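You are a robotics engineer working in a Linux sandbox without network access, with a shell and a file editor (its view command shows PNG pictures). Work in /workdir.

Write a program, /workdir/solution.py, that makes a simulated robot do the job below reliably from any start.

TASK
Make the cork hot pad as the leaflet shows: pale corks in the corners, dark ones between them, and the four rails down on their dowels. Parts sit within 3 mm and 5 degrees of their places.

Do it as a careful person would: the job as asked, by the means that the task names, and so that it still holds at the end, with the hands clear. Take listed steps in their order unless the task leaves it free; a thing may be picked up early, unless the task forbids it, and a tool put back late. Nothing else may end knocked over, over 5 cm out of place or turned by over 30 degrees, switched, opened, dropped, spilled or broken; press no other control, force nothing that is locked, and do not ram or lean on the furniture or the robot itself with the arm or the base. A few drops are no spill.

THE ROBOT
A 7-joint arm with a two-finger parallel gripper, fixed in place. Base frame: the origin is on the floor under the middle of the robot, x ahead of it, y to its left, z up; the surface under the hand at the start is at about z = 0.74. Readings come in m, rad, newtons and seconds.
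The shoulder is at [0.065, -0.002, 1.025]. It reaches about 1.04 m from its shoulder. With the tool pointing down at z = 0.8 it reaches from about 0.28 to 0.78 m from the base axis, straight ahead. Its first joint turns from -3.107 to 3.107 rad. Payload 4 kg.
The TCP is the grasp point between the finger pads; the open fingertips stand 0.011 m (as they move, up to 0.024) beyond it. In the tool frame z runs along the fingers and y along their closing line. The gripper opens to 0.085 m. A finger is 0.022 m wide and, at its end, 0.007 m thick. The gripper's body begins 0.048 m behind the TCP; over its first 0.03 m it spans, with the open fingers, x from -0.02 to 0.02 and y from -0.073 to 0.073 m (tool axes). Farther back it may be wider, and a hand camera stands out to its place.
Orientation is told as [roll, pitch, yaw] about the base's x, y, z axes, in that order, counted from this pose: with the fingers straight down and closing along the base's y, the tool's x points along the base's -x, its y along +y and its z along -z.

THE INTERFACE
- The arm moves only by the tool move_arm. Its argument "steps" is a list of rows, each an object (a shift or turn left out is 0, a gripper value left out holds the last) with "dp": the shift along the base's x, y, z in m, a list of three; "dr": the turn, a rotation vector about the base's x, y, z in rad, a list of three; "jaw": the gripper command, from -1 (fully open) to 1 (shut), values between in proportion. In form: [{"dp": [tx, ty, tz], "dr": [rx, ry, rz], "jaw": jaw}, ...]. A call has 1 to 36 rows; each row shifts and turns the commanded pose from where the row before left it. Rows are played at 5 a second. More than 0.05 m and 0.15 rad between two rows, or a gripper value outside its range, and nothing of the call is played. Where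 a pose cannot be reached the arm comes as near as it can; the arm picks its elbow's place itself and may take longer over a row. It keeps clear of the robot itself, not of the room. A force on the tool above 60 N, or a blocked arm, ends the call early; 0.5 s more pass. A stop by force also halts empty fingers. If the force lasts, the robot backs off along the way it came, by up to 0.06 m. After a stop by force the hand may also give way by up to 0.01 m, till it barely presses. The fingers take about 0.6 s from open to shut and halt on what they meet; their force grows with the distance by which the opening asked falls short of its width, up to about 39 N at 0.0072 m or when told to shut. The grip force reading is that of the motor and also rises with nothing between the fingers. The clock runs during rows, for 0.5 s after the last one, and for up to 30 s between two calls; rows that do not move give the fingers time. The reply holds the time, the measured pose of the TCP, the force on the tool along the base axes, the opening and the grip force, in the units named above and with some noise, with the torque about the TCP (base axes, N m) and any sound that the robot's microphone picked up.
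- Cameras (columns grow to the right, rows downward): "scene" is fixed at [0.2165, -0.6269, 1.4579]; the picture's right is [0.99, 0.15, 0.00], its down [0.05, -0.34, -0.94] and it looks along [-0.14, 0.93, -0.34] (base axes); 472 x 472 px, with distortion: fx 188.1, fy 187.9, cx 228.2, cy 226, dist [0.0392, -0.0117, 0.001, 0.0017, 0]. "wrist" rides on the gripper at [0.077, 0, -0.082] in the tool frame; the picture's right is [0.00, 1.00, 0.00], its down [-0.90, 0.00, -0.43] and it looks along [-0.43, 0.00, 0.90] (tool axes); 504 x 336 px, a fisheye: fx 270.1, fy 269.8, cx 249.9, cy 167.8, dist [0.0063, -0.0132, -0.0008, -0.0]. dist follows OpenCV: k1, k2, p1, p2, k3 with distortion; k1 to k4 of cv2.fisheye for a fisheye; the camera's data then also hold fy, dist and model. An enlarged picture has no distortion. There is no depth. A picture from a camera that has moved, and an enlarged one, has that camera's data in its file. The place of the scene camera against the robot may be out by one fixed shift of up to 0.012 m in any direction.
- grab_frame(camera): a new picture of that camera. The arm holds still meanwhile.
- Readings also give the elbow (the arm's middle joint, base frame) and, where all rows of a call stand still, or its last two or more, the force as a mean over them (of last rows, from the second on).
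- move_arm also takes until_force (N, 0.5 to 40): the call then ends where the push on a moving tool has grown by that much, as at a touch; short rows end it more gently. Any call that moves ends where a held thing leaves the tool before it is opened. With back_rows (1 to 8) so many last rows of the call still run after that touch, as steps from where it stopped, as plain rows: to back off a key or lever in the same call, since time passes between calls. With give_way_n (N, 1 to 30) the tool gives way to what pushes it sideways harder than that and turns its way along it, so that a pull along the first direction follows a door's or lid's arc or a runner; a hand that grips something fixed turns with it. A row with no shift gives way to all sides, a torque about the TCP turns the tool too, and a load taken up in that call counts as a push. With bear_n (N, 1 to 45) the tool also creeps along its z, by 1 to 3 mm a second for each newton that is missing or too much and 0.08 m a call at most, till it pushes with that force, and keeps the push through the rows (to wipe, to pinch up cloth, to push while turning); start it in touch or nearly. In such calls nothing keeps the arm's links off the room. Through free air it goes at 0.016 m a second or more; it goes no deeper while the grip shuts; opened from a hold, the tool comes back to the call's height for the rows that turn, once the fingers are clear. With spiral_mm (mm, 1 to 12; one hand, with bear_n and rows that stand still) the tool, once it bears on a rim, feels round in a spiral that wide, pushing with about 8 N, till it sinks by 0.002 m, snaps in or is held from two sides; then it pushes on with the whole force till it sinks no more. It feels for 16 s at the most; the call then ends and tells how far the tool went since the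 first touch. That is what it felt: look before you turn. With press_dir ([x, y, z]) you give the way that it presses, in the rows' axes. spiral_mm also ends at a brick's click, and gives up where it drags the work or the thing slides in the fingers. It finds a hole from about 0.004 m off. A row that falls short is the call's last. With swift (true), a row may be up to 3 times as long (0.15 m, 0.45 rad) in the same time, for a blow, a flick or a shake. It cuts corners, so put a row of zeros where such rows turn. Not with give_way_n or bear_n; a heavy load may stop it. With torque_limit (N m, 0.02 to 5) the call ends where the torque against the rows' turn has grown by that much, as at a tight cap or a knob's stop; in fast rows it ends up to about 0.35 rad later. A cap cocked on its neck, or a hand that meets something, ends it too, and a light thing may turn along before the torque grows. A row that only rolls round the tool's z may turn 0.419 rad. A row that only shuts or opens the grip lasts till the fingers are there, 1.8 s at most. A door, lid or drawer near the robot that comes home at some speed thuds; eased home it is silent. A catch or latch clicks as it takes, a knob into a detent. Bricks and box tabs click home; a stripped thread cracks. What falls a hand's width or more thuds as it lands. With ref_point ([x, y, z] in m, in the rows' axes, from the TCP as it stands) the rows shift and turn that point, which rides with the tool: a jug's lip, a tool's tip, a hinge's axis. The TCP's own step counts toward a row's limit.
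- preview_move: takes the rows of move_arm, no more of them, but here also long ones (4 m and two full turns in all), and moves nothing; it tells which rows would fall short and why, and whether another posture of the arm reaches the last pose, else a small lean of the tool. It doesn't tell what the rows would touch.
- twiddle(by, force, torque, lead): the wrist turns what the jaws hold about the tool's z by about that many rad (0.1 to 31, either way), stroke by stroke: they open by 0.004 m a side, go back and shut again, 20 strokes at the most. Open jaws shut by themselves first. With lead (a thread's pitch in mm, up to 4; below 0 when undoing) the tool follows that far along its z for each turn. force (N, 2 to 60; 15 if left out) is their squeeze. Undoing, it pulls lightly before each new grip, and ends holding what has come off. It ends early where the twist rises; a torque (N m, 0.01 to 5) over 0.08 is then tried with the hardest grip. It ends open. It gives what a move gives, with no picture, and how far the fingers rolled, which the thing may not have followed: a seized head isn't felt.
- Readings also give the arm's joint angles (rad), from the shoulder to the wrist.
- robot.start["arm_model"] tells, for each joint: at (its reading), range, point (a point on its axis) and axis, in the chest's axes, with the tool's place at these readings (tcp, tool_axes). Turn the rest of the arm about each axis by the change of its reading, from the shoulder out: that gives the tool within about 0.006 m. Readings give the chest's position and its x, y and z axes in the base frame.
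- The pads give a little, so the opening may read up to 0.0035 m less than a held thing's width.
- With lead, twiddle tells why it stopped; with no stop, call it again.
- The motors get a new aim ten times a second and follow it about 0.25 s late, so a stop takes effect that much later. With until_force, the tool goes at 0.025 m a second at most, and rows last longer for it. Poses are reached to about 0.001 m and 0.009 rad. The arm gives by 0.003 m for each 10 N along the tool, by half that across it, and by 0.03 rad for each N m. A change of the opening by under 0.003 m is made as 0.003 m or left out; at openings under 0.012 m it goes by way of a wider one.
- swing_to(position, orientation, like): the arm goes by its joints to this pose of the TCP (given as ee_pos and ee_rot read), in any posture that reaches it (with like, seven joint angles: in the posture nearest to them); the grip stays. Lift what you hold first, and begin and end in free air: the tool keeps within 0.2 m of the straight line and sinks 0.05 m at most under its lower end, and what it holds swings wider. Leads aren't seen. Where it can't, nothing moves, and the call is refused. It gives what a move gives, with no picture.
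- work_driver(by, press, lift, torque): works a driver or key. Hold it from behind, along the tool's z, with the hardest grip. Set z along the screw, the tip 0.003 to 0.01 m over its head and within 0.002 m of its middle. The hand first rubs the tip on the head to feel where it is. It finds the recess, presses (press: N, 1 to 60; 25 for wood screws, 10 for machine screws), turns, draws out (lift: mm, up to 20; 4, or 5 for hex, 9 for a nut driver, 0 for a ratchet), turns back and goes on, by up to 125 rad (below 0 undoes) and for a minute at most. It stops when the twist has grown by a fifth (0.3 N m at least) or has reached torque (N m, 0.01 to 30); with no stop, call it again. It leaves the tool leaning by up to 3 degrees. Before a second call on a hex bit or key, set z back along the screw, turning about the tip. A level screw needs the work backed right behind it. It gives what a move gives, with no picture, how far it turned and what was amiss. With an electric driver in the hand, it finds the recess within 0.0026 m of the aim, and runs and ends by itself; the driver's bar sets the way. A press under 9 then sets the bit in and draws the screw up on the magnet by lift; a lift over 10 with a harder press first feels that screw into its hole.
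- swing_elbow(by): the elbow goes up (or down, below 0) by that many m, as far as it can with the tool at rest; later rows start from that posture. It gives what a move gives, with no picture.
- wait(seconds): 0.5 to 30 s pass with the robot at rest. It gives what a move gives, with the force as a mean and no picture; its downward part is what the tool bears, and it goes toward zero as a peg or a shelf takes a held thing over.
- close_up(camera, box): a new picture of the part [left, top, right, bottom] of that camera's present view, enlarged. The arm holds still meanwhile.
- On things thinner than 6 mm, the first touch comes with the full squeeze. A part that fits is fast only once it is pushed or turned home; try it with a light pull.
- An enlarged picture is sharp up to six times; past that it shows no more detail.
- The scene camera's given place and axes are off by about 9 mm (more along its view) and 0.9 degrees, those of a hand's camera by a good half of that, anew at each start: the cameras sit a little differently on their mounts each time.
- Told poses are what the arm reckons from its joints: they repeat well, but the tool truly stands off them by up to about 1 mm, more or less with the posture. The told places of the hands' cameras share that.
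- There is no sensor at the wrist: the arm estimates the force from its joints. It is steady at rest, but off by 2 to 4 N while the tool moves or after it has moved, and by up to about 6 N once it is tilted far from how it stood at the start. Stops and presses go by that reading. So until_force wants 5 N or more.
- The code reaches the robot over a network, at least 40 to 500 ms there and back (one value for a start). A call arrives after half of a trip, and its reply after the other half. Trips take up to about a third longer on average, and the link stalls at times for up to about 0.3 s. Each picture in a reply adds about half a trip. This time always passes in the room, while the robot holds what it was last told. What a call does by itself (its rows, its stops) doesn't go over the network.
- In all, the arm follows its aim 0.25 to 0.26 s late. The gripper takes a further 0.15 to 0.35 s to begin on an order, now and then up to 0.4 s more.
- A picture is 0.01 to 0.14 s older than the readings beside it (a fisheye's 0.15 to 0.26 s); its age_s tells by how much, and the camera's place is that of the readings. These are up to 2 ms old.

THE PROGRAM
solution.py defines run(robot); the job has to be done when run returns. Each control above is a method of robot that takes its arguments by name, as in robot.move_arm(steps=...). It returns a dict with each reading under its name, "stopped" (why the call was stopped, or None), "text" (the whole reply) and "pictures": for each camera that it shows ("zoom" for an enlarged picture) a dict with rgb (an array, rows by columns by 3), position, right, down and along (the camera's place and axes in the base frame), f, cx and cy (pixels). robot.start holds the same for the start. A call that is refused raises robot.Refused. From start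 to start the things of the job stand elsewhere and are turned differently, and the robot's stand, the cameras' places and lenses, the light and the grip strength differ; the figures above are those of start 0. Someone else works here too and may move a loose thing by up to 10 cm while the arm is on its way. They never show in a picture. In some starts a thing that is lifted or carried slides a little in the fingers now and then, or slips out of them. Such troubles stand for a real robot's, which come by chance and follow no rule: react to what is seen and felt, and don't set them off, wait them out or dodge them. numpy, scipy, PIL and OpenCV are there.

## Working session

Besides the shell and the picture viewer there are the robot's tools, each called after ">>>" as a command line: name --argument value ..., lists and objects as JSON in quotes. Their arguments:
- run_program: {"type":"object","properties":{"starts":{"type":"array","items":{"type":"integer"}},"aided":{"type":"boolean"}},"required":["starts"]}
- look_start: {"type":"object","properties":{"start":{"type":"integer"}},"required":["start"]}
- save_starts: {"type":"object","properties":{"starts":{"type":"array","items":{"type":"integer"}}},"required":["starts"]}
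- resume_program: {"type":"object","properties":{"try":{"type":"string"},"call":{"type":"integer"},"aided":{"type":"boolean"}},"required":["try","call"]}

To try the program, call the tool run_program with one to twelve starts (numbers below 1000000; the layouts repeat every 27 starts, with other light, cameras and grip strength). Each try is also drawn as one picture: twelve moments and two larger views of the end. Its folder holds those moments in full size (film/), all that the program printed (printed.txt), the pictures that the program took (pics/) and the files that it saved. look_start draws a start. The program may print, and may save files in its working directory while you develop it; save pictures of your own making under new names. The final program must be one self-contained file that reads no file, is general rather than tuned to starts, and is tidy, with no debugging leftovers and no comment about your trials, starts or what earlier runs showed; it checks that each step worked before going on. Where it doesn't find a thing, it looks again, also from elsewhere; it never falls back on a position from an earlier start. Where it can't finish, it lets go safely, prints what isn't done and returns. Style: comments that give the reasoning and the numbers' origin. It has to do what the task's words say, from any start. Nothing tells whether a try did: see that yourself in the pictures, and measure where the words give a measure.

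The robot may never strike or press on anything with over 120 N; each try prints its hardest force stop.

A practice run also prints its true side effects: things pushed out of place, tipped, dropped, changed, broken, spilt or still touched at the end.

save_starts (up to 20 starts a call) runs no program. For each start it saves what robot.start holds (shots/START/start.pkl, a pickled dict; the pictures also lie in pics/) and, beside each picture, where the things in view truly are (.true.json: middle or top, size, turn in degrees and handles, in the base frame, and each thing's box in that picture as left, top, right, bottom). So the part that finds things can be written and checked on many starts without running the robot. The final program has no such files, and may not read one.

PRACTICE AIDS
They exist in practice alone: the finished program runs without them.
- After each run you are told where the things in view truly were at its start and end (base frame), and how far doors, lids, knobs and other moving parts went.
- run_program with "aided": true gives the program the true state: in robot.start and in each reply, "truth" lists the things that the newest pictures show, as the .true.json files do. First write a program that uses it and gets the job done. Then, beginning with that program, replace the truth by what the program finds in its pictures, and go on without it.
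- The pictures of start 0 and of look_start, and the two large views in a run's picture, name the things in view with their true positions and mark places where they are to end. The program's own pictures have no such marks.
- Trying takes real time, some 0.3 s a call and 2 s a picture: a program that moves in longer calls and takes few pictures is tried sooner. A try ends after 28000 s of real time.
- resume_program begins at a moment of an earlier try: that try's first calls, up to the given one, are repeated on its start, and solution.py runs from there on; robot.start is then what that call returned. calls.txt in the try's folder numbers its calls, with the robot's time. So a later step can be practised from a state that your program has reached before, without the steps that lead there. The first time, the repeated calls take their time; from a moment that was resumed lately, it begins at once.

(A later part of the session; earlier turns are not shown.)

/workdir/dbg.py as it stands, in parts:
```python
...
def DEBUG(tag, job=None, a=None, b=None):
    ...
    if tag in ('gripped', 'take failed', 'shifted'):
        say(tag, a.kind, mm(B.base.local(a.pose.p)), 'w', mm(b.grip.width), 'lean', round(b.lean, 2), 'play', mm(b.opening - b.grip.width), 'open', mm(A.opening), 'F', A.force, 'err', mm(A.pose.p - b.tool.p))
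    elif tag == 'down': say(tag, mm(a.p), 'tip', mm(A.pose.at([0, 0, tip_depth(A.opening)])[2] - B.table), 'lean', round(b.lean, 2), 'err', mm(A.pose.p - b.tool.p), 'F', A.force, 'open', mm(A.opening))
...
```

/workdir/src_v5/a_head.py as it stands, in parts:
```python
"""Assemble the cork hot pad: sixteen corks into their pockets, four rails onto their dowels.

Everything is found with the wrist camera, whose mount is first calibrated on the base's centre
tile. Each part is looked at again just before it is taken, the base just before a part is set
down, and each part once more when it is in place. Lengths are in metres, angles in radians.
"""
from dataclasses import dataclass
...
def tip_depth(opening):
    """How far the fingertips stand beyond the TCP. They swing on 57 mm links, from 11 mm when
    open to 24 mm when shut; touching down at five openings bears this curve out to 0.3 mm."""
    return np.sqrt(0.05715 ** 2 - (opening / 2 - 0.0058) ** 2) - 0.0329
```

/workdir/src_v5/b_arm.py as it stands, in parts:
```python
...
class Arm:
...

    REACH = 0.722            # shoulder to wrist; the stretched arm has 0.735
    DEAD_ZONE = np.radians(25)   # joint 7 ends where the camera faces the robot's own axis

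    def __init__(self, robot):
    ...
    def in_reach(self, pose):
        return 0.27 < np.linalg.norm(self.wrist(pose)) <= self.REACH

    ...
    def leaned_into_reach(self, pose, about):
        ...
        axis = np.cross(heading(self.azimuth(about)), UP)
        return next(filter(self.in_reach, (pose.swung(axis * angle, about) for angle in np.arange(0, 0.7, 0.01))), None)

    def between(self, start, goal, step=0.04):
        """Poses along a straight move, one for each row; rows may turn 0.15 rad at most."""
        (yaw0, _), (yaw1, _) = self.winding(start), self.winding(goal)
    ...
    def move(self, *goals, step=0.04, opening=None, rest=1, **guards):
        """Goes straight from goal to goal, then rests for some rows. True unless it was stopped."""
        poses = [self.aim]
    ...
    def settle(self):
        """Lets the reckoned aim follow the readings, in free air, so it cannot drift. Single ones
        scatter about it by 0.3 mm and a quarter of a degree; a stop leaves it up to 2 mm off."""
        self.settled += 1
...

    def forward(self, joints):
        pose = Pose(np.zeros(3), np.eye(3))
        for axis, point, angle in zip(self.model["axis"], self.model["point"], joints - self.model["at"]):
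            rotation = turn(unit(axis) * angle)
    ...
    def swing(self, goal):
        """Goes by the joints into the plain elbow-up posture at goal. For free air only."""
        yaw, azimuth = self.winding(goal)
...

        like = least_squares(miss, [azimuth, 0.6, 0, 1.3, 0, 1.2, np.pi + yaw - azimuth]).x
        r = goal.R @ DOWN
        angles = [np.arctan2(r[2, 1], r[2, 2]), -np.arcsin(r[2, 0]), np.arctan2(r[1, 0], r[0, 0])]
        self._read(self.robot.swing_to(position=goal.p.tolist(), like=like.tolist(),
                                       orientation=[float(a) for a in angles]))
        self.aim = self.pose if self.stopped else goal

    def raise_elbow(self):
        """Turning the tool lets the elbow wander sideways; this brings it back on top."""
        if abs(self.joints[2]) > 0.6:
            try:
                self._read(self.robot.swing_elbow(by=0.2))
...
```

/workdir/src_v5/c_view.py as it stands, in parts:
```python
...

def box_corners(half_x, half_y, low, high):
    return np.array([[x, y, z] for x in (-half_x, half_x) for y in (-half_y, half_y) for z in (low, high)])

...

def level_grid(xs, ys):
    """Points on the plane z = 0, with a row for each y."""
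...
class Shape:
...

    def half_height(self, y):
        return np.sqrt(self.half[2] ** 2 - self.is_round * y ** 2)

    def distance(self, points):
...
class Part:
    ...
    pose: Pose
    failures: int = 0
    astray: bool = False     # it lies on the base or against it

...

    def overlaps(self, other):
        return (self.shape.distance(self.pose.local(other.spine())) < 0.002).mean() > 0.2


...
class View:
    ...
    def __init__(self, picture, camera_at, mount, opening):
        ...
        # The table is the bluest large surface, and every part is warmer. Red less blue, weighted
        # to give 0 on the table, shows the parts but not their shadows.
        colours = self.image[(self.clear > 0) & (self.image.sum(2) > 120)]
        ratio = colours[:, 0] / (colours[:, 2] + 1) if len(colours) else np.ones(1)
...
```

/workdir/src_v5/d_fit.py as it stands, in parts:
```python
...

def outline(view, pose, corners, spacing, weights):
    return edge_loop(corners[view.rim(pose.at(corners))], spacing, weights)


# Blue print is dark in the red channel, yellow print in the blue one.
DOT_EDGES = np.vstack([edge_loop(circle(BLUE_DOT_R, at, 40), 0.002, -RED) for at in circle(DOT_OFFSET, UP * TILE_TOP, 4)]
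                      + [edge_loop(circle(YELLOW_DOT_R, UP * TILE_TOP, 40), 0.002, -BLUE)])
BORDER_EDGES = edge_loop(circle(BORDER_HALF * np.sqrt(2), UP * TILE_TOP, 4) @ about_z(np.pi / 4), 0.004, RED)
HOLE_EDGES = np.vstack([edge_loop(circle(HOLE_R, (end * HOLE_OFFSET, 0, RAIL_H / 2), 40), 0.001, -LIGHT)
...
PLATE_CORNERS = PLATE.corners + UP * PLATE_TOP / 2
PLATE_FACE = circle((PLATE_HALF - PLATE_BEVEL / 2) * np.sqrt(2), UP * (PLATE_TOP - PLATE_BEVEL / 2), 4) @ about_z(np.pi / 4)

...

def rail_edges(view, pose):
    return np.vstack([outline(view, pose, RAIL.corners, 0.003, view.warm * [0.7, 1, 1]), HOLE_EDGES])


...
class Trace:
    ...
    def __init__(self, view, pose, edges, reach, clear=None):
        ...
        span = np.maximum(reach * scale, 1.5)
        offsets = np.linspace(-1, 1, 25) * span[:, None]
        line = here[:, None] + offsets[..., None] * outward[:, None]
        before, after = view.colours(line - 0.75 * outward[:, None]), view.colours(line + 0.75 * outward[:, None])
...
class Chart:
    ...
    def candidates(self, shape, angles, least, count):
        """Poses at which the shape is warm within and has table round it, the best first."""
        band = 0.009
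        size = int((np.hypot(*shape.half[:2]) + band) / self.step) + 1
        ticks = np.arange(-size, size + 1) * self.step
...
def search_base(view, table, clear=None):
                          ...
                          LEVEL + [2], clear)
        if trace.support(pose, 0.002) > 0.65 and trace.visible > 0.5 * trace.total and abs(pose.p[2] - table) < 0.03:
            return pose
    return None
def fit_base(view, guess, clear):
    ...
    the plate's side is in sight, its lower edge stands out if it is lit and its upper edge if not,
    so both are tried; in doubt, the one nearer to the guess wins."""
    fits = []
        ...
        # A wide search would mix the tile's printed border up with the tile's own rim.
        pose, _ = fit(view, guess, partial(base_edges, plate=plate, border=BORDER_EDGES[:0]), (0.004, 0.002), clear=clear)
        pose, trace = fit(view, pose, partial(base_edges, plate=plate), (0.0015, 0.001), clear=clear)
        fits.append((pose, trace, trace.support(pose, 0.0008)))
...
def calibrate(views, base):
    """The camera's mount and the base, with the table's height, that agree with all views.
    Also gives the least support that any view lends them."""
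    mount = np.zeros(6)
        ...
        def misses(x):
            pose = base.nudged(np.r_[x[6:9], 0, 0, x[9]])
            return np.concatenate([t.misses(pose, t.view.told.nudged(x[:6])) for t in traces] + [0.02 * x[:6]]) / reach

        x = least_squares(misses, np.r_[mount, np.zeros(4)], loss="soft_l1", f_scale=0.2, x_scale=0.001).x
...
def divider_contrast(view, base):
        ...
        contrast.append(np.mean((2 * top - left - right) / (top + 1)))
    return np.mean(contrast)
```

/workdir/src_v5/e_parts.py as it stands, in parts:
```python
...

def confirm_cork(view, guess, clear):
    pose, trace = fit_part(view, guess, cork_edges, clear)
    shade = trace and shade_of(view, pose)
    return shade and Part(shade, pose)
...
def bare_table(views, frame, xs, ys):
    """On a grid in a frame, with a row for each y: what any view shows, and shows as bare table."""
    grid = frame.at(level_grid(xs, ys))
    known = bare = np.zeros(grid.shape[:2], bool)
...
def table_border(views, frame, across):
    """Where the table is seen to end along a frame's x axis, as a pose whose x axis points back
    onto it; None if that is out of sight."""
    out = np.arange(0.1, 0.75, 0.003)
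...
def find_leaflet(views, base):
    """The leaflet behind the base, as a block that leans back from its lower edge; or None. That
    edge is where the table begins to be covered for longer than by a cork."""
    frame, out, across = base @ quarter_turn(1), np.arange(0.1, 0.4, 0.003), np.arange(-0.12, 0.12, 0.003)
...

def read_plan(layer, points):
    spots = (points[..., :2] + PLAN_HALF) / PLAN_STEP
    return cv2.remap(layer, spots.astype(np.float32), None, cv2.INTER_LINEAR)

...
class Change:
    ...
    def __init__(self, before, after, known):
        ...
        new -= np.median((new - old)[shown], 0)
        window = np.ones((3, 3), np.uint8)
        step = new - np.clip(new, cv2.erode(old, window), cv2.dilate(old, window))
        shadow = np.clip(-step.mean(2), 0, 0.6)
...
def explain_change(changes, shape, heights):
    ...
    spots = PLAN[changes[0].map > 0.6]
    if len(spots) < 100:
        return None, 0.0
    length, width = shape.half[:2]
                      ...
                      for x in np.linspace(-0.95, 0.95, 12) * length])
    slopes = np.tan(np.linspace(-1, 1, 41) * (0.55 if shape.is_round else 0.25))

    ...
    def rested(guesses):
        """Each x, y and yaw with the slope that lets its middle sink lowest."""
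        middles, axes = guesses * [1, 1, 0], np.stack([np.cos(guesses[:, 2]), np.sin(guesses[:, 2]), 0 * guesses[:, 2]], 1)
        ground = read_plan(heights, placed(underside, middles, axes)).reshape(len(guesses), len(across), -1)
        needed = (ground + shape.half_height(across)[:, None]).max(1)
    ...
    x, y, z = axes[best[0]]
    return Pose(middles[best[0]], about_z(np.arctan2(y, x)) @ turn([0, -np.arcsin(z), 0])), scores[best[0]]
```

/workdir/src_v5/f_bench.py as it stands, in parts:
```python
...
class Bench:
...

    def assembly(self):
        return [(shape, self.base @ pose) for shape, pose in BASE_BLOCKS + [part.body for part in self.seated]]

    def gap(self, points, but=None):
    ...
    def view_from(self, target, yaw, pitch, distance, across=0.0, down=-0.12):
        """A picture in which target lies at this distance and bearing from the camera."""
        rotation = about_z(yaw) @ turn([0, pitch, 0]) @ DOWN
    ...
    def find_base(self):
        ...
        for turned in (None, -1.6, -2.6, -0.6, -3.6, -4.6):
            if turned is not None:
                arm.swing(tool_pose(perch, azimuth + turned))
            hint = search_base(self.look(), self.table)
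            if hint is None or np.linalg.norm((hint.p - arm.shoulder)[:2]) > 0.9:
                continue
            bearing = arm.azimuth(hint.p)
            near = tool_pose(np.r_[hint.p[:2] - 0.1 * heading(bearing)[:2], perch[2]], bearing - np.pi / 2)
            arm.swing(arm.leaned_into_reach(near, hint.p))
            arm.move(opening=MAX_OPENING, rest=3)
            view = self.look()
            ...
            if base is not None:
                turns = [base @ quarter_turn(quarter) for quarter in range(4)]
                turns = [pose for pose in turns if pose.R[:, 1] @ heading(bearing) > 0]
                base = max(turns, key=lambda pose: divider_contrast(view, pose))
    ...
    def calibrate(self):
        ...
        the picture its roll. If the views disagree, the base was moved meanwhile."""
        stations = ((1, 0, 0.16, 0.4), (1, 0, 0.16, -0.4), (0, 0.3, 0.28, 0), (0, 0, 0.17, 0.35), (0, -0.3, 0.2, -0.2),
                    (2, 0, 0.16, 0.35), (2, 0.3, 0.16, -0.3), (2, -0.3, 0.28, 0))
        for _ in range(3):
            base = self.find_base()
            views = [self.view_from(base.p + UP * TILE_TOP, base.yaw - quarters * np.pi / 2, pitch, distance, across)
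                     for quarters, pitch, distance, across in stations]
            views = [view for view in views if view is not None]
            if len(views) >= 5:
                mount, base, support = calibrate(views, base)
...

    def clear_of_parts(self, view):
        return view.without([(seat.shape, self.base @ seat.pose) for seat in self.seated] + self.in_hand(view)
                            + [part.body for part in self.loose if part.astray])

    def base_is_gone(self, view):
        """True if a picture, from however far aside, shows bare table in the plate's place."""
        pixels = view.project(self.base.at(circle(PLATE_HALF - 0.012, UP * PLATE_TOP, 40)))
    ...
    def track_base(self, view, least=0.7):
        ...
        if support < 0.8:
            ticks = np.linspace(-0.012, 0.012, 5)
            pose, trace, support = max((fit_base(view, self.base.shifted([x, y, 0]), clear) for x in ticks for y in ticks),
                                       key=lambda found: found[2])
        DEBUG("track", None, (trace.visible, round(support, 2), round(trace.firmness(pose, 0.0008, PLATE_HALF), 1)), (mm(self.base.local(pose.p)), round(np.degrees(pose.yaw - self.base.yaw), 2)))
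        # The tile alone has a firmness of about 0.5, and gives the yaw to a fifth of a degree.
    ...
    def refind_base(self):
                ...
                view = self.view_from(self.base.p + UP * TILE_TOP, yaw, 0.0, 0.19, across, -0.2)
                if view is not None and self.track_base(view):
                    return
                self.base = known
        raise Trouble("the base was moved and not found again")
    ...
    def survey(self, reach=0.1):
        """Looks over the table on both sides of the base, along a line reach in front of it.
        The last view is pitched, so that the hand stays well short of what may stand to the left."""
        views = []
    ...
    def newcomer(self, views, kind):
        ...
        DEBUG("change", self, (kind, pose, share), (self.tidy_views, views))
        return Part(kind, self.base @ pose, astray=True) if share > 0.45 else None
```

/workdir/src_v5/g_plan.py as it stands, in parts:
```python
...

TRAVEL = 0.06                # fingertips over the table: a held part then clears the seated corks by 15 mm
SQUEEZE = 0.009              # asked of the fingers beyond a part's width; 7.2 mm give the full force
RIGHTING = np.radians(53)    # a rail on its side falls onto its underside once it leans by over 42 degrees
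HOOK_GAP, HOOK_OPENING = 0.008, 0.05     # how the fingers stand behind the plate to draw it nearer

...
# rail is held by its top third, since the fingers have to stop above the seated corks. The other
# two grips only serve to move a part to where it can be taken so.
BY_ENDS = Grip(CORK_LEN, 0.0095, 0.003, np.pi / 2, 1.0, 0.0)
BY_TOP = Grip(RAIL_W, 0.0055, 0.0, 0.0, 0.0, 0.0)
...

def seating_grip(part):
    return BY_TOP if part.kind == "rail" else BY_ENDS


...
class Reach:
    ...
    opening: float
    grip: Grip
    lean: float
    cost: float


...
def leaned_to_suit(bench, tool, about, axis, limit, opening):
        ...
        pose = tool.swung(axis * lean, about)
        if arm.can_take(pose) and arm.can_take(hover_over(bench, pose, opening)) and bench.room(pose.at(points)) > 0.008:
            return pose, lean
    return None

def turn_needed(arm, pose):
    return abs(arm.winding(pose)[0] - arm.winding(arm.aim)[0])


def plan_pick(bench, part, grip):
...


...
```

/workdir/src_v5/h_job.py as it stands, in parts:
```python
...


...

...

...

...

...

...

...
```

```bash
cd /workdir && cat > ed1.py <<'Q'
import sys
def sub(f, *pairs):
    p='src/'+f; s=open(p).read()
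    for a,b in pairs:
        if s.count(a)!=1: print('!!',f,s.count(a),a[:70]); continue
        s=s.replace(a,b)
    open(p,'w').write(s)

sub('a_head.py',
('''"""Assemble the cork hot pad: sixteen corks into their pockets, four rails onto their dowels.

Everything is found with the wrist camera, whose mount is first calibrated on the base's centre
tile. Each part is looked at again just before it is taken, the base just before a part is set
down, and each part once more when it is in place. Lengths are in metres, angles in radians.
"""''','''"""Assemble the cork hot pad: sixteen corks into their pockets, then four rails onto their dowels.

Everything is found with the wrist camera, whose mount is first calibrated on the base; a touch on
the base's centre tile then fixes the heights. Each part is looked at again just before it is taken,
and the base just before the part is let go. The fingertips then feel whether the part is down in
its seat. If it is not, or if it has slipped out on the way, pictures of the base from before and
after show where it went. A base whose far side is out of reach is first drawn nearer.

Lengths are in metres, angles in radians.
"""'''),
('''    """How far the fingertips stand beyond the TCP. They swing on 57 mm links, from 11 mm when
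    open to 24 mm when shut; touching down at five openings bears this curve out to 0.3 mm."""''',
'''    """How far the fingertips stand beyond the TCP. They swing on 57 mm links; this arc meets the
    data sheet's 11 mm when open and 24 mm when shut."""'''),
)

sub('b_arm.py',
('''    REACH = 0.722            # shoulder to wrist; the stretched arm has 0.735
    DEAD_ZONE''','''    REACH = 0.722                # shoulder to wrist; the stretched arm has 0.735
    FOLDED = 0.27                # the same with the elbow near the end of its range
    DEAD_ZONE'''),
('return 0.27 < np.linalg','return self.FOLDED < np.linalg'),
('''        return next(filter(self.in_reach, (pose.swung(axis * angle, about) for angle in np.arange(0, 0.7, 0.01))), None)''',
'''        leaned = (pose.swung(axis * angle, about) for angle in np.arange(0, 0.7, 0.01))
        return next(filter(self.in_reach, leaned), None)'''),
('''        """Poses along a straight move, one for each row; rows may turn 0.15 rad at most."""''',
'''        """Poses along a straight move, one for each row; a row may span 0.05 m and 0.15 rad."""'''),
('''        """Goes straight from goal to goal, then rests for some rows. True unless it was stopped."""''',
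'''        """Goes straight from goal to goal, then rests for some rows; a call takes 36 of them.
        False if it was stopped, or ended farther off than the arm's lag and give explain."""'''),
('''        """Lets the reckoned aim follow the readings, in free air, so it cannot drift. Single ones
        scatter about it by 0.3 mm and a quarter of a degree; a stop leaves it up to 2 mm off."""''',
'''        """Lets the reckoned aim follow the readings, in free air, so it cannot drift. Poses are
        only reached to 1 mm and half a degree, so it follows their running mean, begun anew
        after each stop."""'''),
('''    def forward(self, joints):
''','''    def forward(self, joints):
        """The tool's pose at these joint angles."""
'''),
('''        like = least_squares(miss,''','''        # The search starts from an arm that points at the goal, with its elbow up and its hand down.
        like = least_squares(miss,'''),
('''        """Turning the tool lets the elbow wander sideways; this brings it back on top."""''',
'''        """Turning the tool lets the elbow wander sideways, as joint 3 shows; this brings it back
        on top. The call is refused if the elbow can go no higher, which does no harm."""'''),
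)

sub('c_view.py',
('''def box_corners(half_x, half_y, low, high):
''','''def box_corners(half_x, half_y, low, high):
'''),
('''def level_grid(xs, ys):''','''def square(half, height):
    """Corners of a level square about the z axis, anticlockwise from above."""
    return circle(half * np.sqrt(2), UP * height, 4) @ about_z(np.pi / 4)


def level_grid(xs, ys):'''),
('''    def half_height(self, y):
''','''    def half_height(self, y):
        """Half its thickness at so far aside from its middle line."""
'''),
('''    failures: int = 0
''','''    failures: int = 0        # how often taking or seating it has gone wrong
'''),
('''    def overlaps(self, other):
''','''    def overlaps(self, other):
        """True if a fifth of the other's length lies within this one: two sightings of one part."""
'''),
('''        # to give 0 on the table, shows the parts but not their shadows.
''','''        # to give 0 on the table, shows the parts but not their shadows. Pixels darker than 40
        # grey levels are too grainy to have a say in the weight.
'''),
)

sub('d_fit.py',
('''def outline(view, pose, corners, spacing, weights):
''','''def outline(view, pose, corners, spacing, weights):
    """The edge loop that bounds a convex body in this view."""
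'''),
('''DOT_EDGES = np.vstack([edge_loop(circle(BLUE_DOT_R, at, 40), 0.002, -RED) for at in circle(DOT_OFFSET, UP * TILE_TOP, 4)]
                      + [''','''DOT_EDGES = np.vstack([edge_loop(circle(BLUE_DOT_R, at, 40), 0.002, -RED)
                       for at in circle(DOT_OFFSET, UP * TILE_TOP, 4)]
                      + ['''),
('circle(BORDER_HALF * np.sqrt(2), UP * TILE_TOP, 4) @ about_z(np.pi / 4), 0.004','square(BORDER_HALF, TILE_TOP), 0.004'),
('circle((PLATE_HALF - PLATE_BEVEL / 2) * np.sqrt(2), UP * (PLATE_TOP - PLATE_BEVEL / 2), 4) @ about_z(np.pi / 4)','square(PLATE_HALF - PLATE_BEVEL / 2, PLATE_TOP - PLATE_BEVEL / 2)'),
('''def rail_edges(view, pose):
''','''def rail_edges(view, pose):
    """Red counts less than for a cork, since a rail's unlit sides have little of it."""
'''),
('''        offsets = np.linspace(-1, 1, 25) * span[:, None]
''','''        # 25 samples across each edge; a parabola through the steepest three gives the fraction.
        offsets = np.linspace(-1, 1, 25) * span[:, None]
'''),
('''        band = 0.009
''','''        band = 0.009         # narrow enough to fit between parts that lie close together
'''),
('''        if trace.support(pose, 0.002) > 0.65 and trace.visible > 0.5 * trace.total and abs(pose.p[2] - table) < 0.03:
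''','''        in_sight = trace.visible > 0.5 * trace.total
        if in_sight and trace.support(pose, 0.002) > 0.65 and abs(pose.p[2] - table) < 0.03:
'''),
('''    so both are tried; in doubt, the one nearer to the guess wins."""''',
'''    so both are tried; in doubt, the one nearer to the guess wins (by 5 % of support a millimetre)."""'''),
('''        pose, _ = fit(view, guess, partial(base_edges, plate=plate, border=BORDER_EDGES[:0]), (0.004, 0.002), clear=clear)
''','''        without_border = partial(base_edges, plate=plate, border=BORDER_EDGES[:0])
        pose, _ = fit(view, guess, without_border, (0.004, 0.002), clear=clear)
'''),
('''    Also gives the least support that any view lends them."""''','''    Also gives the least support that any view lends them. The told mount is off by some 5 mm and
    half a degree, so each view first gets a base of its own, searched from 20 mm."""'''),
('''            return np.concatenate([t.misses(pose, t.view.told.nudged(x[:6])) for t in traces] + [0.02 * x[:6]]) / reach
''','''            found = [trace.misses(pose, trace.view.told.nudged(x[:6])) for trace in traces]
            return np.concatenate(found + [0.02 * x[:6]]) / reach
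'''),
('''    return np.mean(contrast)
''','''    return np.mean(contrast)

'''),
)

sub('e_parts.py',
('''def confirm_cork(view, guess, clear):
''','''def confirm_cork(view, guess, clear):
    """The cork near a guess, or None."""
'''),
('''    """On a grid in a frame, with a row for each y: what any view shows, and shows as bare table."""''',
'''    """On a grid in a frame, with a row for each y: what any view shows, and shows as bare table.
    Dark things and specks of under five cells are not table."""'''),
('''    onto it; None if that is out of sight."""''','''    onto it; None if that is out of sight, that is, unless 0.1 m (35 cells) beyond it are seen."""'''),
('''    edge is where the table begins to be covered for longer than by a cork."""''','''    edge is where the table begins to be covered for 66 mm (22 cells), longer than by a cork."""'''),
('''def read_plan(layer, points):
''','''def read_plan(layer, points):
    """A layer over the plan, sampled under these points."""
'''),
('''        window = np.ones((3, 3), np.uint8)
''','''        # The two pictures may be a millimetre apart, so any old colour that near excuses a new one.
        window = np.ones((3, 3), np.uint8)
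'''),
('''    if len(spots) < 100:
''','''    if len(spots) < 100:     # square millimetres: a tenth of a cork
'''),
('''    slopes = np.tan(''','''    # With one end on the table and the other on the tile, a cork slopes most.
    slopes = np.tan('''),
('''        middles, axes = guesses * [1, 1, 0], np.stack([np.cos(guesses[:, 2]), np.sin(guesses[:, 2]), 0 * guesses[:, 2]], 1)
''','''        middles, yaws = guesses * [1, 1, 0], guesses[:, 2]
        axes = np.stack([np.cos(yaws), np.sin(yaws), np.zeros_like(yaws)], 1)
'''),
('''scores[best[0]]
''','''scores[best[0]]

'''),
)

sub('f_bench.py',
('''    def assembly(self):
''','''    def assembly(self):
        """The base and what is seated in it, as (shape, pose) pairs on the table."""
'''),
('''        """A picture in which target lies at this distance and bearing from the camera."""''',
'''        """A picture in which target lies at this distance and bearing from the camera; None if the
        hand cannot get there. The bearing is given as tangents, to the picture's right and down."""'''),
('''            if turned is not None:
                arm.swing(tool_pose(perch, azimuth + turned))
            hint = search_base(self.look(), self.table)
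            if hint is None or np.linalg.norm((hint.p - arm.shoulder)[:2]) > 0.9:
                continue
            bearing = arm.azimuth(hint.p)
            near = tool_pose(np.r_[hint.p[:2] - 0.1 * heading(bearing)[:2], perch[2]], bearing - np.pi / 2)
            arm.swing(arm.leaned_into_reach(near, hint.p))
''','''            if turned is not None and not arm.swing(tool_pose(perch, azimuth + turned)):
                continue
            hint = search_base(self.look(), self.table)
            if hint is None or np.linalg.norm((hint.p - arm.shoulder)[:2]) > 0.9:
                continue
            bearing = arm.azimuth(hint.p)
            near = tool_pose(np.r_[hint.p[:2] - 0.1 * heading(bearing)[:2], perch[2]], bearing - np.pi / 2)
            near = arm.leaned_into_reach(near, hint.p)
            if near is None or not arm.swing(near):
                continue
'''),
('''                turns = [base @ quarter_turn(quarter) for quarter in range(4)]
''','''                # The outline is square; only the dividers tell which way the corks are to lie.
                turns = [base @ quarter_turn(quarter) for quarter in range(4)]
'''),
('''        stations = ((1, 0, 0.16, 0.4), (1, 0, 0.16, -0.4), (0, 0.3, 0.28, 0), (0, 0, 0.17, 0.35), (0, -0.3, 0.2, -0.2),
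                    (2, 0, 0.16, 0.35), (2, 0.3, 0.16, -0.3), (2, -0.3, 0.28, 0))
        for _ in range(3):
            base = self.find_base()
            views = [self.view_from(base.p + UP * TILE_TOP, base.yaw - quarters * np.pi / 2, pitch, distance, across)
''','''        stations = ((1, 0, 0.16, 0.4), (1, 0, 0.16, -0.4),
                    (0, 0.3, 0.28, 0), (0, 0, 0.17, 0.35), (0, -0.3, 0.2, -0.2),
                    (2, 0, 0.16, 0.35), (2, 0.3, 0.16, -0.3), (2, -0.3, 0.28, 0))
        for _ in range(3):
            base = self.find_base()
            tile = base.p + UP * TILE_TOP
            views = [self.view_from(tile, base.yaw - quarters * np.pi / 2, pitch, distance, across)
'''),
('''    def clear_of_parts(self, view):
''','''    def clear_of_parts(self, view):
        """The mask of where no part hides the base."""
'''),
('''        """True if a picture, from however far aside, shows bare table in the plate's place."""''',
'''        """True if a picture, from however far aside, shows bare table in the plate's place: at
        over a tenth of the points of a ring that lies 12 mm within its edges."""'''),
('''            ticks = np.linspace(-0.012, 0.012, 5)
            pose, trace, support = max((fit_base(view, self.base.shifted([x, y, 0]), clear) for x in ticks for y in ticks),
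                                       key=lambda found: found[2])
''','''            # Guesses 6 mm apart leave no place near by outside the 4 mm that a fit draws in from.
            ticks = np.linspace(-0.012, 0.012, 5)
            fits = [fit_base(view, self.base.shifted([x, y, 0]), clear) for x in ticks for y in ticks]
            pose, trace, support = max(fits, key=lambda found: found[2])
'''),
('''                if view is not None and self.track_base(view):
                    return
''','''                if view is not None and self.track_base(view):
                    return
'''),
('''        The last view is pitched, so that the hand stays well short of what may stand to the left."""''',
'''        The camera is 0.3 m up and looks 0.33 rad ahead of the tool's axis. The last view is
        pitched, so that the hand stays well short of what may stand to the left."""'''),
('''        return Part(kind, self.base @ pose, astray=True) if share > 0.45 else None
''','''        # A part in full sight scores nearly 1, one half hidden in a pocket 0.6, a shadow below 0.3.
        return Part(kind, self.base @ pose, astray=True) if share > 0.45 else None

'''),
)

sub('b_arm.py',
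('''        """Goes by the joints into the plain elbow-up posture at goal. For free air only."""''',
'''        """Goes by the joints into the plain elbow-up posture at goal, if it can. For free air only."""'''),
('''        self._read(self.robot.swing_to(position=goal.p.tolist(), like=like.tolist(),
                                       orientation=[float(a) for a in angles]))
        self.aim = self.pose if self.stopped else goal
''','''        try:
            self._read(self.robot.swing_to(position=goal.p.tolist(), like=like.tolist(),
                                           orientation=[float(a) for a in angles]))
        except self.robot.Refused:
            return False
        self.aim = self.pose if self.stopped else goal
        return not self.stopped
'''))

sub('g_plan.py',
('''TRAVEL = 0.06                # fingertips over the table: a held part then clears the seated corks by 15 mm
SQUEEZE = 0.009              # asked of the fingers beyond a part's width; 7.2 mm give the full force
RIGHTING = np.radians(53)    # a rail on its side falls onto its underside once it leans by over 42 degrees
''','''TRAVEL = 0.06                # fingertips over the table: a held part then clears the seated corks by 15 mm
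SQUEEZE = 0.009              # asked of the fingers beyond a part's width; 7.2 mm give the full force
RIGHTING = np.radians(53)    # a rail on its side falls onto its underside once it leans by over 42 degrees
'''),
('''# two grips only serve to move a part to where it can be taken so.
''','''# two grips only serve to move a part to where it can be taken so. A part out of plumb reach is
# taken with the tool leaning, by up to a radian, which still keeps the hand's body off the table.
'''),
('''    grip: Grip
    lean: float
    cost: float
''','''    grip: Grip
    cost: float              # in radians of lean, or what counts as much
'''),
('''def seating_grip(part):
''','''def seating_grip(part):
    """The grip in which a part can be put into its seat."""
'''),
('''        if arm.can_take(pose) and arm.can_take(hover_over(bench, pose, opening)) and bench.room(pose.at(points)) > 0.008:
''','''        if (arm.can_take(pose) and arm.can_take(hover_over(bench, pose, opening))
                and bench.room(pose.at(points)) > 0.008):
'''),
('''def turn_needed(arm, pose):
''','''def turn_needed(arm, pose):
    """How far the tool has to turn to get to this pose."""
'''),
('''    """The best way to bring the open fingers round a part, or None."""''',
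'''    """The best way to bring the open fingers round a part, or None. They have to clear all else by
    1.5 mm, the most that a sighting and the arm are off together. A rail that is only to be moved
    may be taken off its middle, if that is out of reach."""'''),
('''    for flip, along in product((0, np.pi), (0.0, -0.035, 0.035, -0.065, 0.065) if grip is BY_SIDES else (0.0,)):
''','''    offsets = (0.0, -0.035, 0.035, -0.065, 0.065) if grip is BY_SIDES else (0.0,)
    for flip, along in product((0, np.pi), offsets):
'''),
('Reach(tool, grip.width + play, grip, lean, cost)','Reach(tool, grip.width + play, grip, cost)'),
('Reach(tool.raised(rise), opening, grip, lean, cost)','Reach(tool.raised(rise), opening, grip, cost)'),
('''    inner finger would meet the corks before the holes had caught the dowels."""''',
'''    inner finger would meet the corks before the holes had caught the dowels. Given a pose for
    the base, it only tells whether the seat would be in reach there."""'''),
('''    opening = grip.width + 0.005
''','''    opening = grip.width + 0.005     # frees the part, and moves each finger by a wall's thickness only
'''),
('''    return Shape.block(2 * PLATE_HALF, length, TILE_TOP), bench.base @ Pose.flat([0, -PLATE_HALF - length / 2, 0.01], 0)
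''','''    middle = Pose.flat([0, -PLATE_HALF - length / 2, 0.01], 0)
    return Shape.block(2 * PLATE_HALF, length, TILE_TOP), bench.base @ middle
'''),
('''        if (distance > 0.67 or any(border.local(spine)[:, 0].min() < 0.05 for border in bench.borders)
                or shape.distance(pose.local(spine)).min() < 0.03 or bench.room(spine) < 0.04 or bench.gap(spine) < 0.038):
            continue
''','''        # Well within plumb reach and the table, and with room for an open finger on either side.
        if (distance > 0.67 or any(border.local(spine)[:, 0].min() < 0.05 for border in bench.borders)
                or shape.distance(pose.local(spine)).min() < 0.03 or bench.room(spine) < 0.04
                or bench.gap(spine) < 0.038):
            continue
'''),
('''            return tool, part.pose
    return None
''','''            return tool, part.pose
    return None

'''),
)

sub('h_job.py',
('''STIFFNESS = 2300.0           # newtons for each metre that the aim lies under a fingertip that presses


class Job:
''','''STIFFNESS = 2300.0           # newtons a metre under a fingertip: the arm's 3300, less the pads' give


class Job:
    """The steps of the assembly, each with its check."""

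'''),
('''    def check_hold(self):
        if self.bench.held and not self.holds(self.taken[1].grip):
''','''    def check_hold(self):
        if self.bench.held and not self.holds(self.taken[1].grip):
            print(f"A {name_of(self.bench.held)} has slipped out of the fingers.")
'''),
('''    def rise(self, opening=None, rest=0):
''','''    def rise(self, opening=None, rest=0):
        """Goes straight up to the height for travelling."""
'''),
('''        DEBUG("take failed", self, part, reach)
''','''        print(f"A grip on a {name_of(part)} has missed.")
        DEBUG("take failed", self, part, reach)
'''),
('''        lines = [0.1, 0.22, -0.02]
''','''        lines = [0.1, 0.22, -0.02]       # along which to look again, in front of the base's middle
'''),
('''                part = min(parts, key=lambda part: part.failures)
                gaps''','''                # None can be taken as it lies, so one is moved, or else a neighbour that hems it in.
                part = min(parts, key=lambda part: part.failures)
                gaps'''),
('''                any(self.shift(other) for other in sorted(gaps, key=gaps.get) if gaps[other] < 0.045)
''','''                for other in sorted(gaps, key=gaps.get):
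                    if gaps[other] > 0.045 or self.shift(other):
                        break
'''),
('''    def wiggle(self, about, radius, *onward):
''','''    def wiggle(self, about, radius, *onward):
        """Takes the tool once round a small level ring."""
'''),
('''        stands high is pushed and rubbed over each dowel in turn."""''',
'''        stands high, by no more than its dowels' 14 mm and some tilt, is pushed and rubbed over
        each dowel in turn. The heights that pass lie well within the 3 mm that the job allows."""'''),
('''            if not bench.track_base(bench.look()):
                bench.refind_base()
                continue
            tool = tool.shifted(plan_hook(bench)[0].p - tool.p)
''','''            known = bench.base
            if not bench.track_base(bench.look()):
                bench.refind_base()
            if np.linalg.norm(bench.base.p - known.p) > 0.008:
                continue
            tool = tool.shifted(bench.base.p - known.p)
            print(f"Drawing the base {1000 * pull:.0f} mm nearer, to reach the seat of a {name_of(seat)}.")
'''),
('''            if slid >= 0.001:
                return
''','''            if slid >= 0.001:
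                print("A rail has slid in the fingers.")
                return
'''),
('Reach(caught, 0, None, radius or 0, 0)','Reach(caught, 0, None, 0)'),
('''        if misfit < (0.02 if kind == "rail" else 0.012) and self.press_home(seat):
''','''        # Within about a part's half width of a free seat, only a touch tells whether it is in.
        if misfit < (0.02 if kind == "rail" else 0.012) and self.press_home(seat):
'''),
('''        elif self.press_home(seat):
            bench.seated.append(seat)
''','''        elif self.press_home(seat):
            bench.seated.append(seat)
        else:
            print(f"A {name_of(seat)} is not down in its seat.")
'''),
('''    def fill(self, seat):
''','''    def fill(self, seat):
        """Works on until this seat is filled and nothing lies astray on the base."""
'''),
('''    def do(self):
''','''    def do(self):
        """The whole job, in the leaflet's order."""
'''),
('''        print(f"Not finished: {trouble}. Still missing:",
              ", ".join(f"{missing.count(name)} x {name}" for name in sorted(set(missing))))
    job.withdraw()''','''        print(f"Not finished: {trouble}. Still missing:",
              ", ".join(f"{missing.count(name)} x {name}" for name in sorted(set(missing))) or "the last check")
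    finally:
        job.withdraw()'''),
)
Q
python3 ed1.py; sed -i "s/'lean', round(b.lean, 2)/'lean', round(float(np.linalg.norm(yaw_and_lean(b.tool)[1])), 2)/g" dbg.py; ./build.sh && awk 'length>116{print FNR": "length": "substr($0,1,60)}' solution.py; grep -nE "DEBUG|start [0-9]|trial|run [0-9]" solution.py; grep -h " change " runs/02[458]*/log.txt | awk '{print $5}' | sort -n | tr '\n' ' '
```

```text
1386: 117:         self.arm.move(hover_over(self.bench, self.arm.aim, s
1551: 119:                            if plan_seating(bench, seat, held
241:        """The fingers may start 0.75 s late and need up to 0.6 s; the reply comes 0.5 s after."""
-0.23 -0.11 -0.06 -0.05 -0.03 -0.03 -0.03 -0.02 0.0 0.0 0.0 0.0 0.0 0.0 0.0 0.0 0.0 0.0 0.0 0.0 0.02 0.03 0.11 0.13 0.16 0.2 0.28 0.4 0.68 0.68 0.7 0.7 0.71 0.74 0.74 0.75 0.76 0.77 0.79 0.83 0.84 0.85 0.86 0.87 0.89 0.9 0.9 0.91 0.91 0.91 0.93 0.93 0.93 0.93 0.94 0.94 0.95 0.96 0.98 0.98 0.99 0.99 0.99 0.99 
```

```bash
cd /workdir && cat > ed2.py <<'Q'
exec(open('ed1.py').read().split("sub('a_head.py'")[0])
sub('f_bench.py',
('''        # A part in full sight scores nearly 1, one half hidden in a pocket 0.6, a shadow below 0.3.
''','''        # A part scores 0.7 to 1, as less or more of it is in sight; shadows and grain up to 0.4.
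'''),
('''        The camera is 0.3 m up and looks 0.33 rad ahead of the tool's axis. The last view is
        pitched, so that the hand stays well short of what may stand to the left."""''',
'''        The camera is 0.3 m up, and its line of sight 0.33 rad off the tool's axis. The last view
        is pitched, so that the hand stays well short of what may stand to the left."""'''))
sub('d_fit.py',
('''    """Red counts less than for a cork, since a rail's unlit sides have little of it."""''',
'''    """A rail's unlit sides are more dark than warm; with less weight on red, they count too."""'''))
sub('e_parts.py',
('''    # With one end on the table and the other on the tile, a cork slopes most.
''','''    # Steps in the relief of up to 21 mm slope a cork by half a radian, and a rail by less.
'''))
sub('g_plan.py',
('''1.5 mm, the most that a sighting and the arm are off together.''','''1.5 mm, about what a sighting and the arm are off together.'''),
('''# frees the part, and moves each finger by a wall's thickness only''','''# enough to free the part; there is little room beside it'''))
sub('h_job.py',
('''# newtons a metre under a fingertip: the arm's 3300, less the pads' give''','''# newtons a metre under a fingertip that presses; the arm alone has 3300'''),
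('''        # Within about a part's half width of a free seat, only a touch tells whether it is in.
''','''        # This near to a free seat, only a touch tells whether the part is in it or on its rim.
'''),
('''            if not bench.track_base(bench.look()):
                bench.refind_base()
            if np.linalg.norm(bench.base.p - known.p) > 0.008:
                continue
            tool = tool.shifted(bench.base.p - known.p)
''','''            if not bench.track_base(bench.look()):
                bench.refind_base()
                continue
            if np.linalg.norm(bench.base.p - known.p) > HOOK_GAP:
                continue
            tool = tool.shifted(bench.base.p - known.p)
'''),
('''        self.arm.move(hover_over(self.bench, self.arm.aim, self.arm.opening), opening=opening, step=0.015, rest=rest)
''','''        above = hover_over(self.bench, self.arm.aim, self.arm.opening)
        self.arm.move(above, opening=opening, step=0.015, rest=rest)
'''),
('''            toward = -bench.base.R[:, 1]
            needed = next((pull for pull in np.arange(0, 0.2, 0.002)
                           if plan_seating(bench, seat, held_squarely(seat), bench.base.shifted(toward * pull))), None)
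''','''            toward, in_hand = -bench.base.R[:, 1], held_squarely(seat)
            needed = next((pull for pull in np.arange(0, 0.2, 0.002)
                           if plan_seating(bench, seat, in_hand, bench.base.shifted(toward * pull))), None)
'''))
Q
python3 ed2.py; ./build.sh && awk 'length>116{print FNR": "length}' solution.py; cat > unused.py <<'Q'
import ast,re,collections
s=open('solution.py').read(); t=ast.parse(s)
loads=collections.Counter()
for n in ast.walk(t):
    if isinstance(n,ast.Name) and isinstance(n.ctx,ast.Load): loads[n.id]+=1
    if isinstance(n,ast.Attribute) and isinstance(n.ctx,ast.Load): loads[n.attr]+=1
for n in ast.walk(t):
    if isinstance(n,(ast.FunctionDef,ast.ClassDef)) and not loads[n.name] and not n.name.startswith('__'): print('unused def',n.name)
    if isinstance(n,ast.Attribute) and isinstance(n.ctx,ast.Store) and not loads[n.attr]: print('unused attr',n.attr)
    if isinstance(n,ast.FunctionDef):
        L={m.id for m in ast.walk(n) if isinstance(m,ast.Name) and isinstance(m.ctx,ast.Load)}
        S={m.id for m in ast.walk(n) if isinstance(m,ast.Name) and isinstance(m.ctx,ast.Store)}|{a.arg for a in n.args.args}
        if S-L-{'_','self'}: print('unused local',n.name,S-L-{'_','self'})
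for n in t.body:
    if isinstance(n,ast.Assign):
        for m in ast.walk(n):
            if isinstance(m,ast.Name) and isinstance(m.ctx,ast.Store) and not loads[m.id]: print('unused global',m.id)
L=s.split('\n')
for i,l in enumerate(L):
    if l.startswith('# -----') and (L[i-1] or L[i-2] or not L[i-3]): print('spacing',i+1,l[-30:])
print(repr(s[-40:]))
Q
python3 unused.py
```

```text
spacing 149 -------------------------- arm
spacing 283 ----------------------- shapes
spacing 713 ------------ finding the parts
spacing 912 -------------------- the bench
spacing 1179 --------------------- planning
spacing 1357 ---------------------- the job
'k")\n    finally:\n        job.withdraw()\n'
```

```bash
cd /workdir && sed -i "s|s='\\\\n\\\\n'.join(open(f).read() for f in sorted(glob.glob('src/\[a-y\]_\*.py')))|s='\\\\n\\\\n\\\\n'.join(open(f).read().strip('\\\\n') for f in sorted(glob.glob('src/[a-y]_*.py')))+'\\\\n'|" build.sh && grep -n "join" build.sh && ./build.sh && python3 unused.py && md5sum solution.py && wc -l solution.py && cp solution.py final_a.py && cp -r src src_v6
```

```text
5:s='\n\n\n'.join(open(f).read().strip('\n') for f in sorted(glob.glob('src/[a-y]_*.py')))+'\n'
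'k")\n    finally:\n        job.withdraw()\n'
23a40e5cf2372ae53fe666f75f30508a  solution.py
1760 solution.py
```

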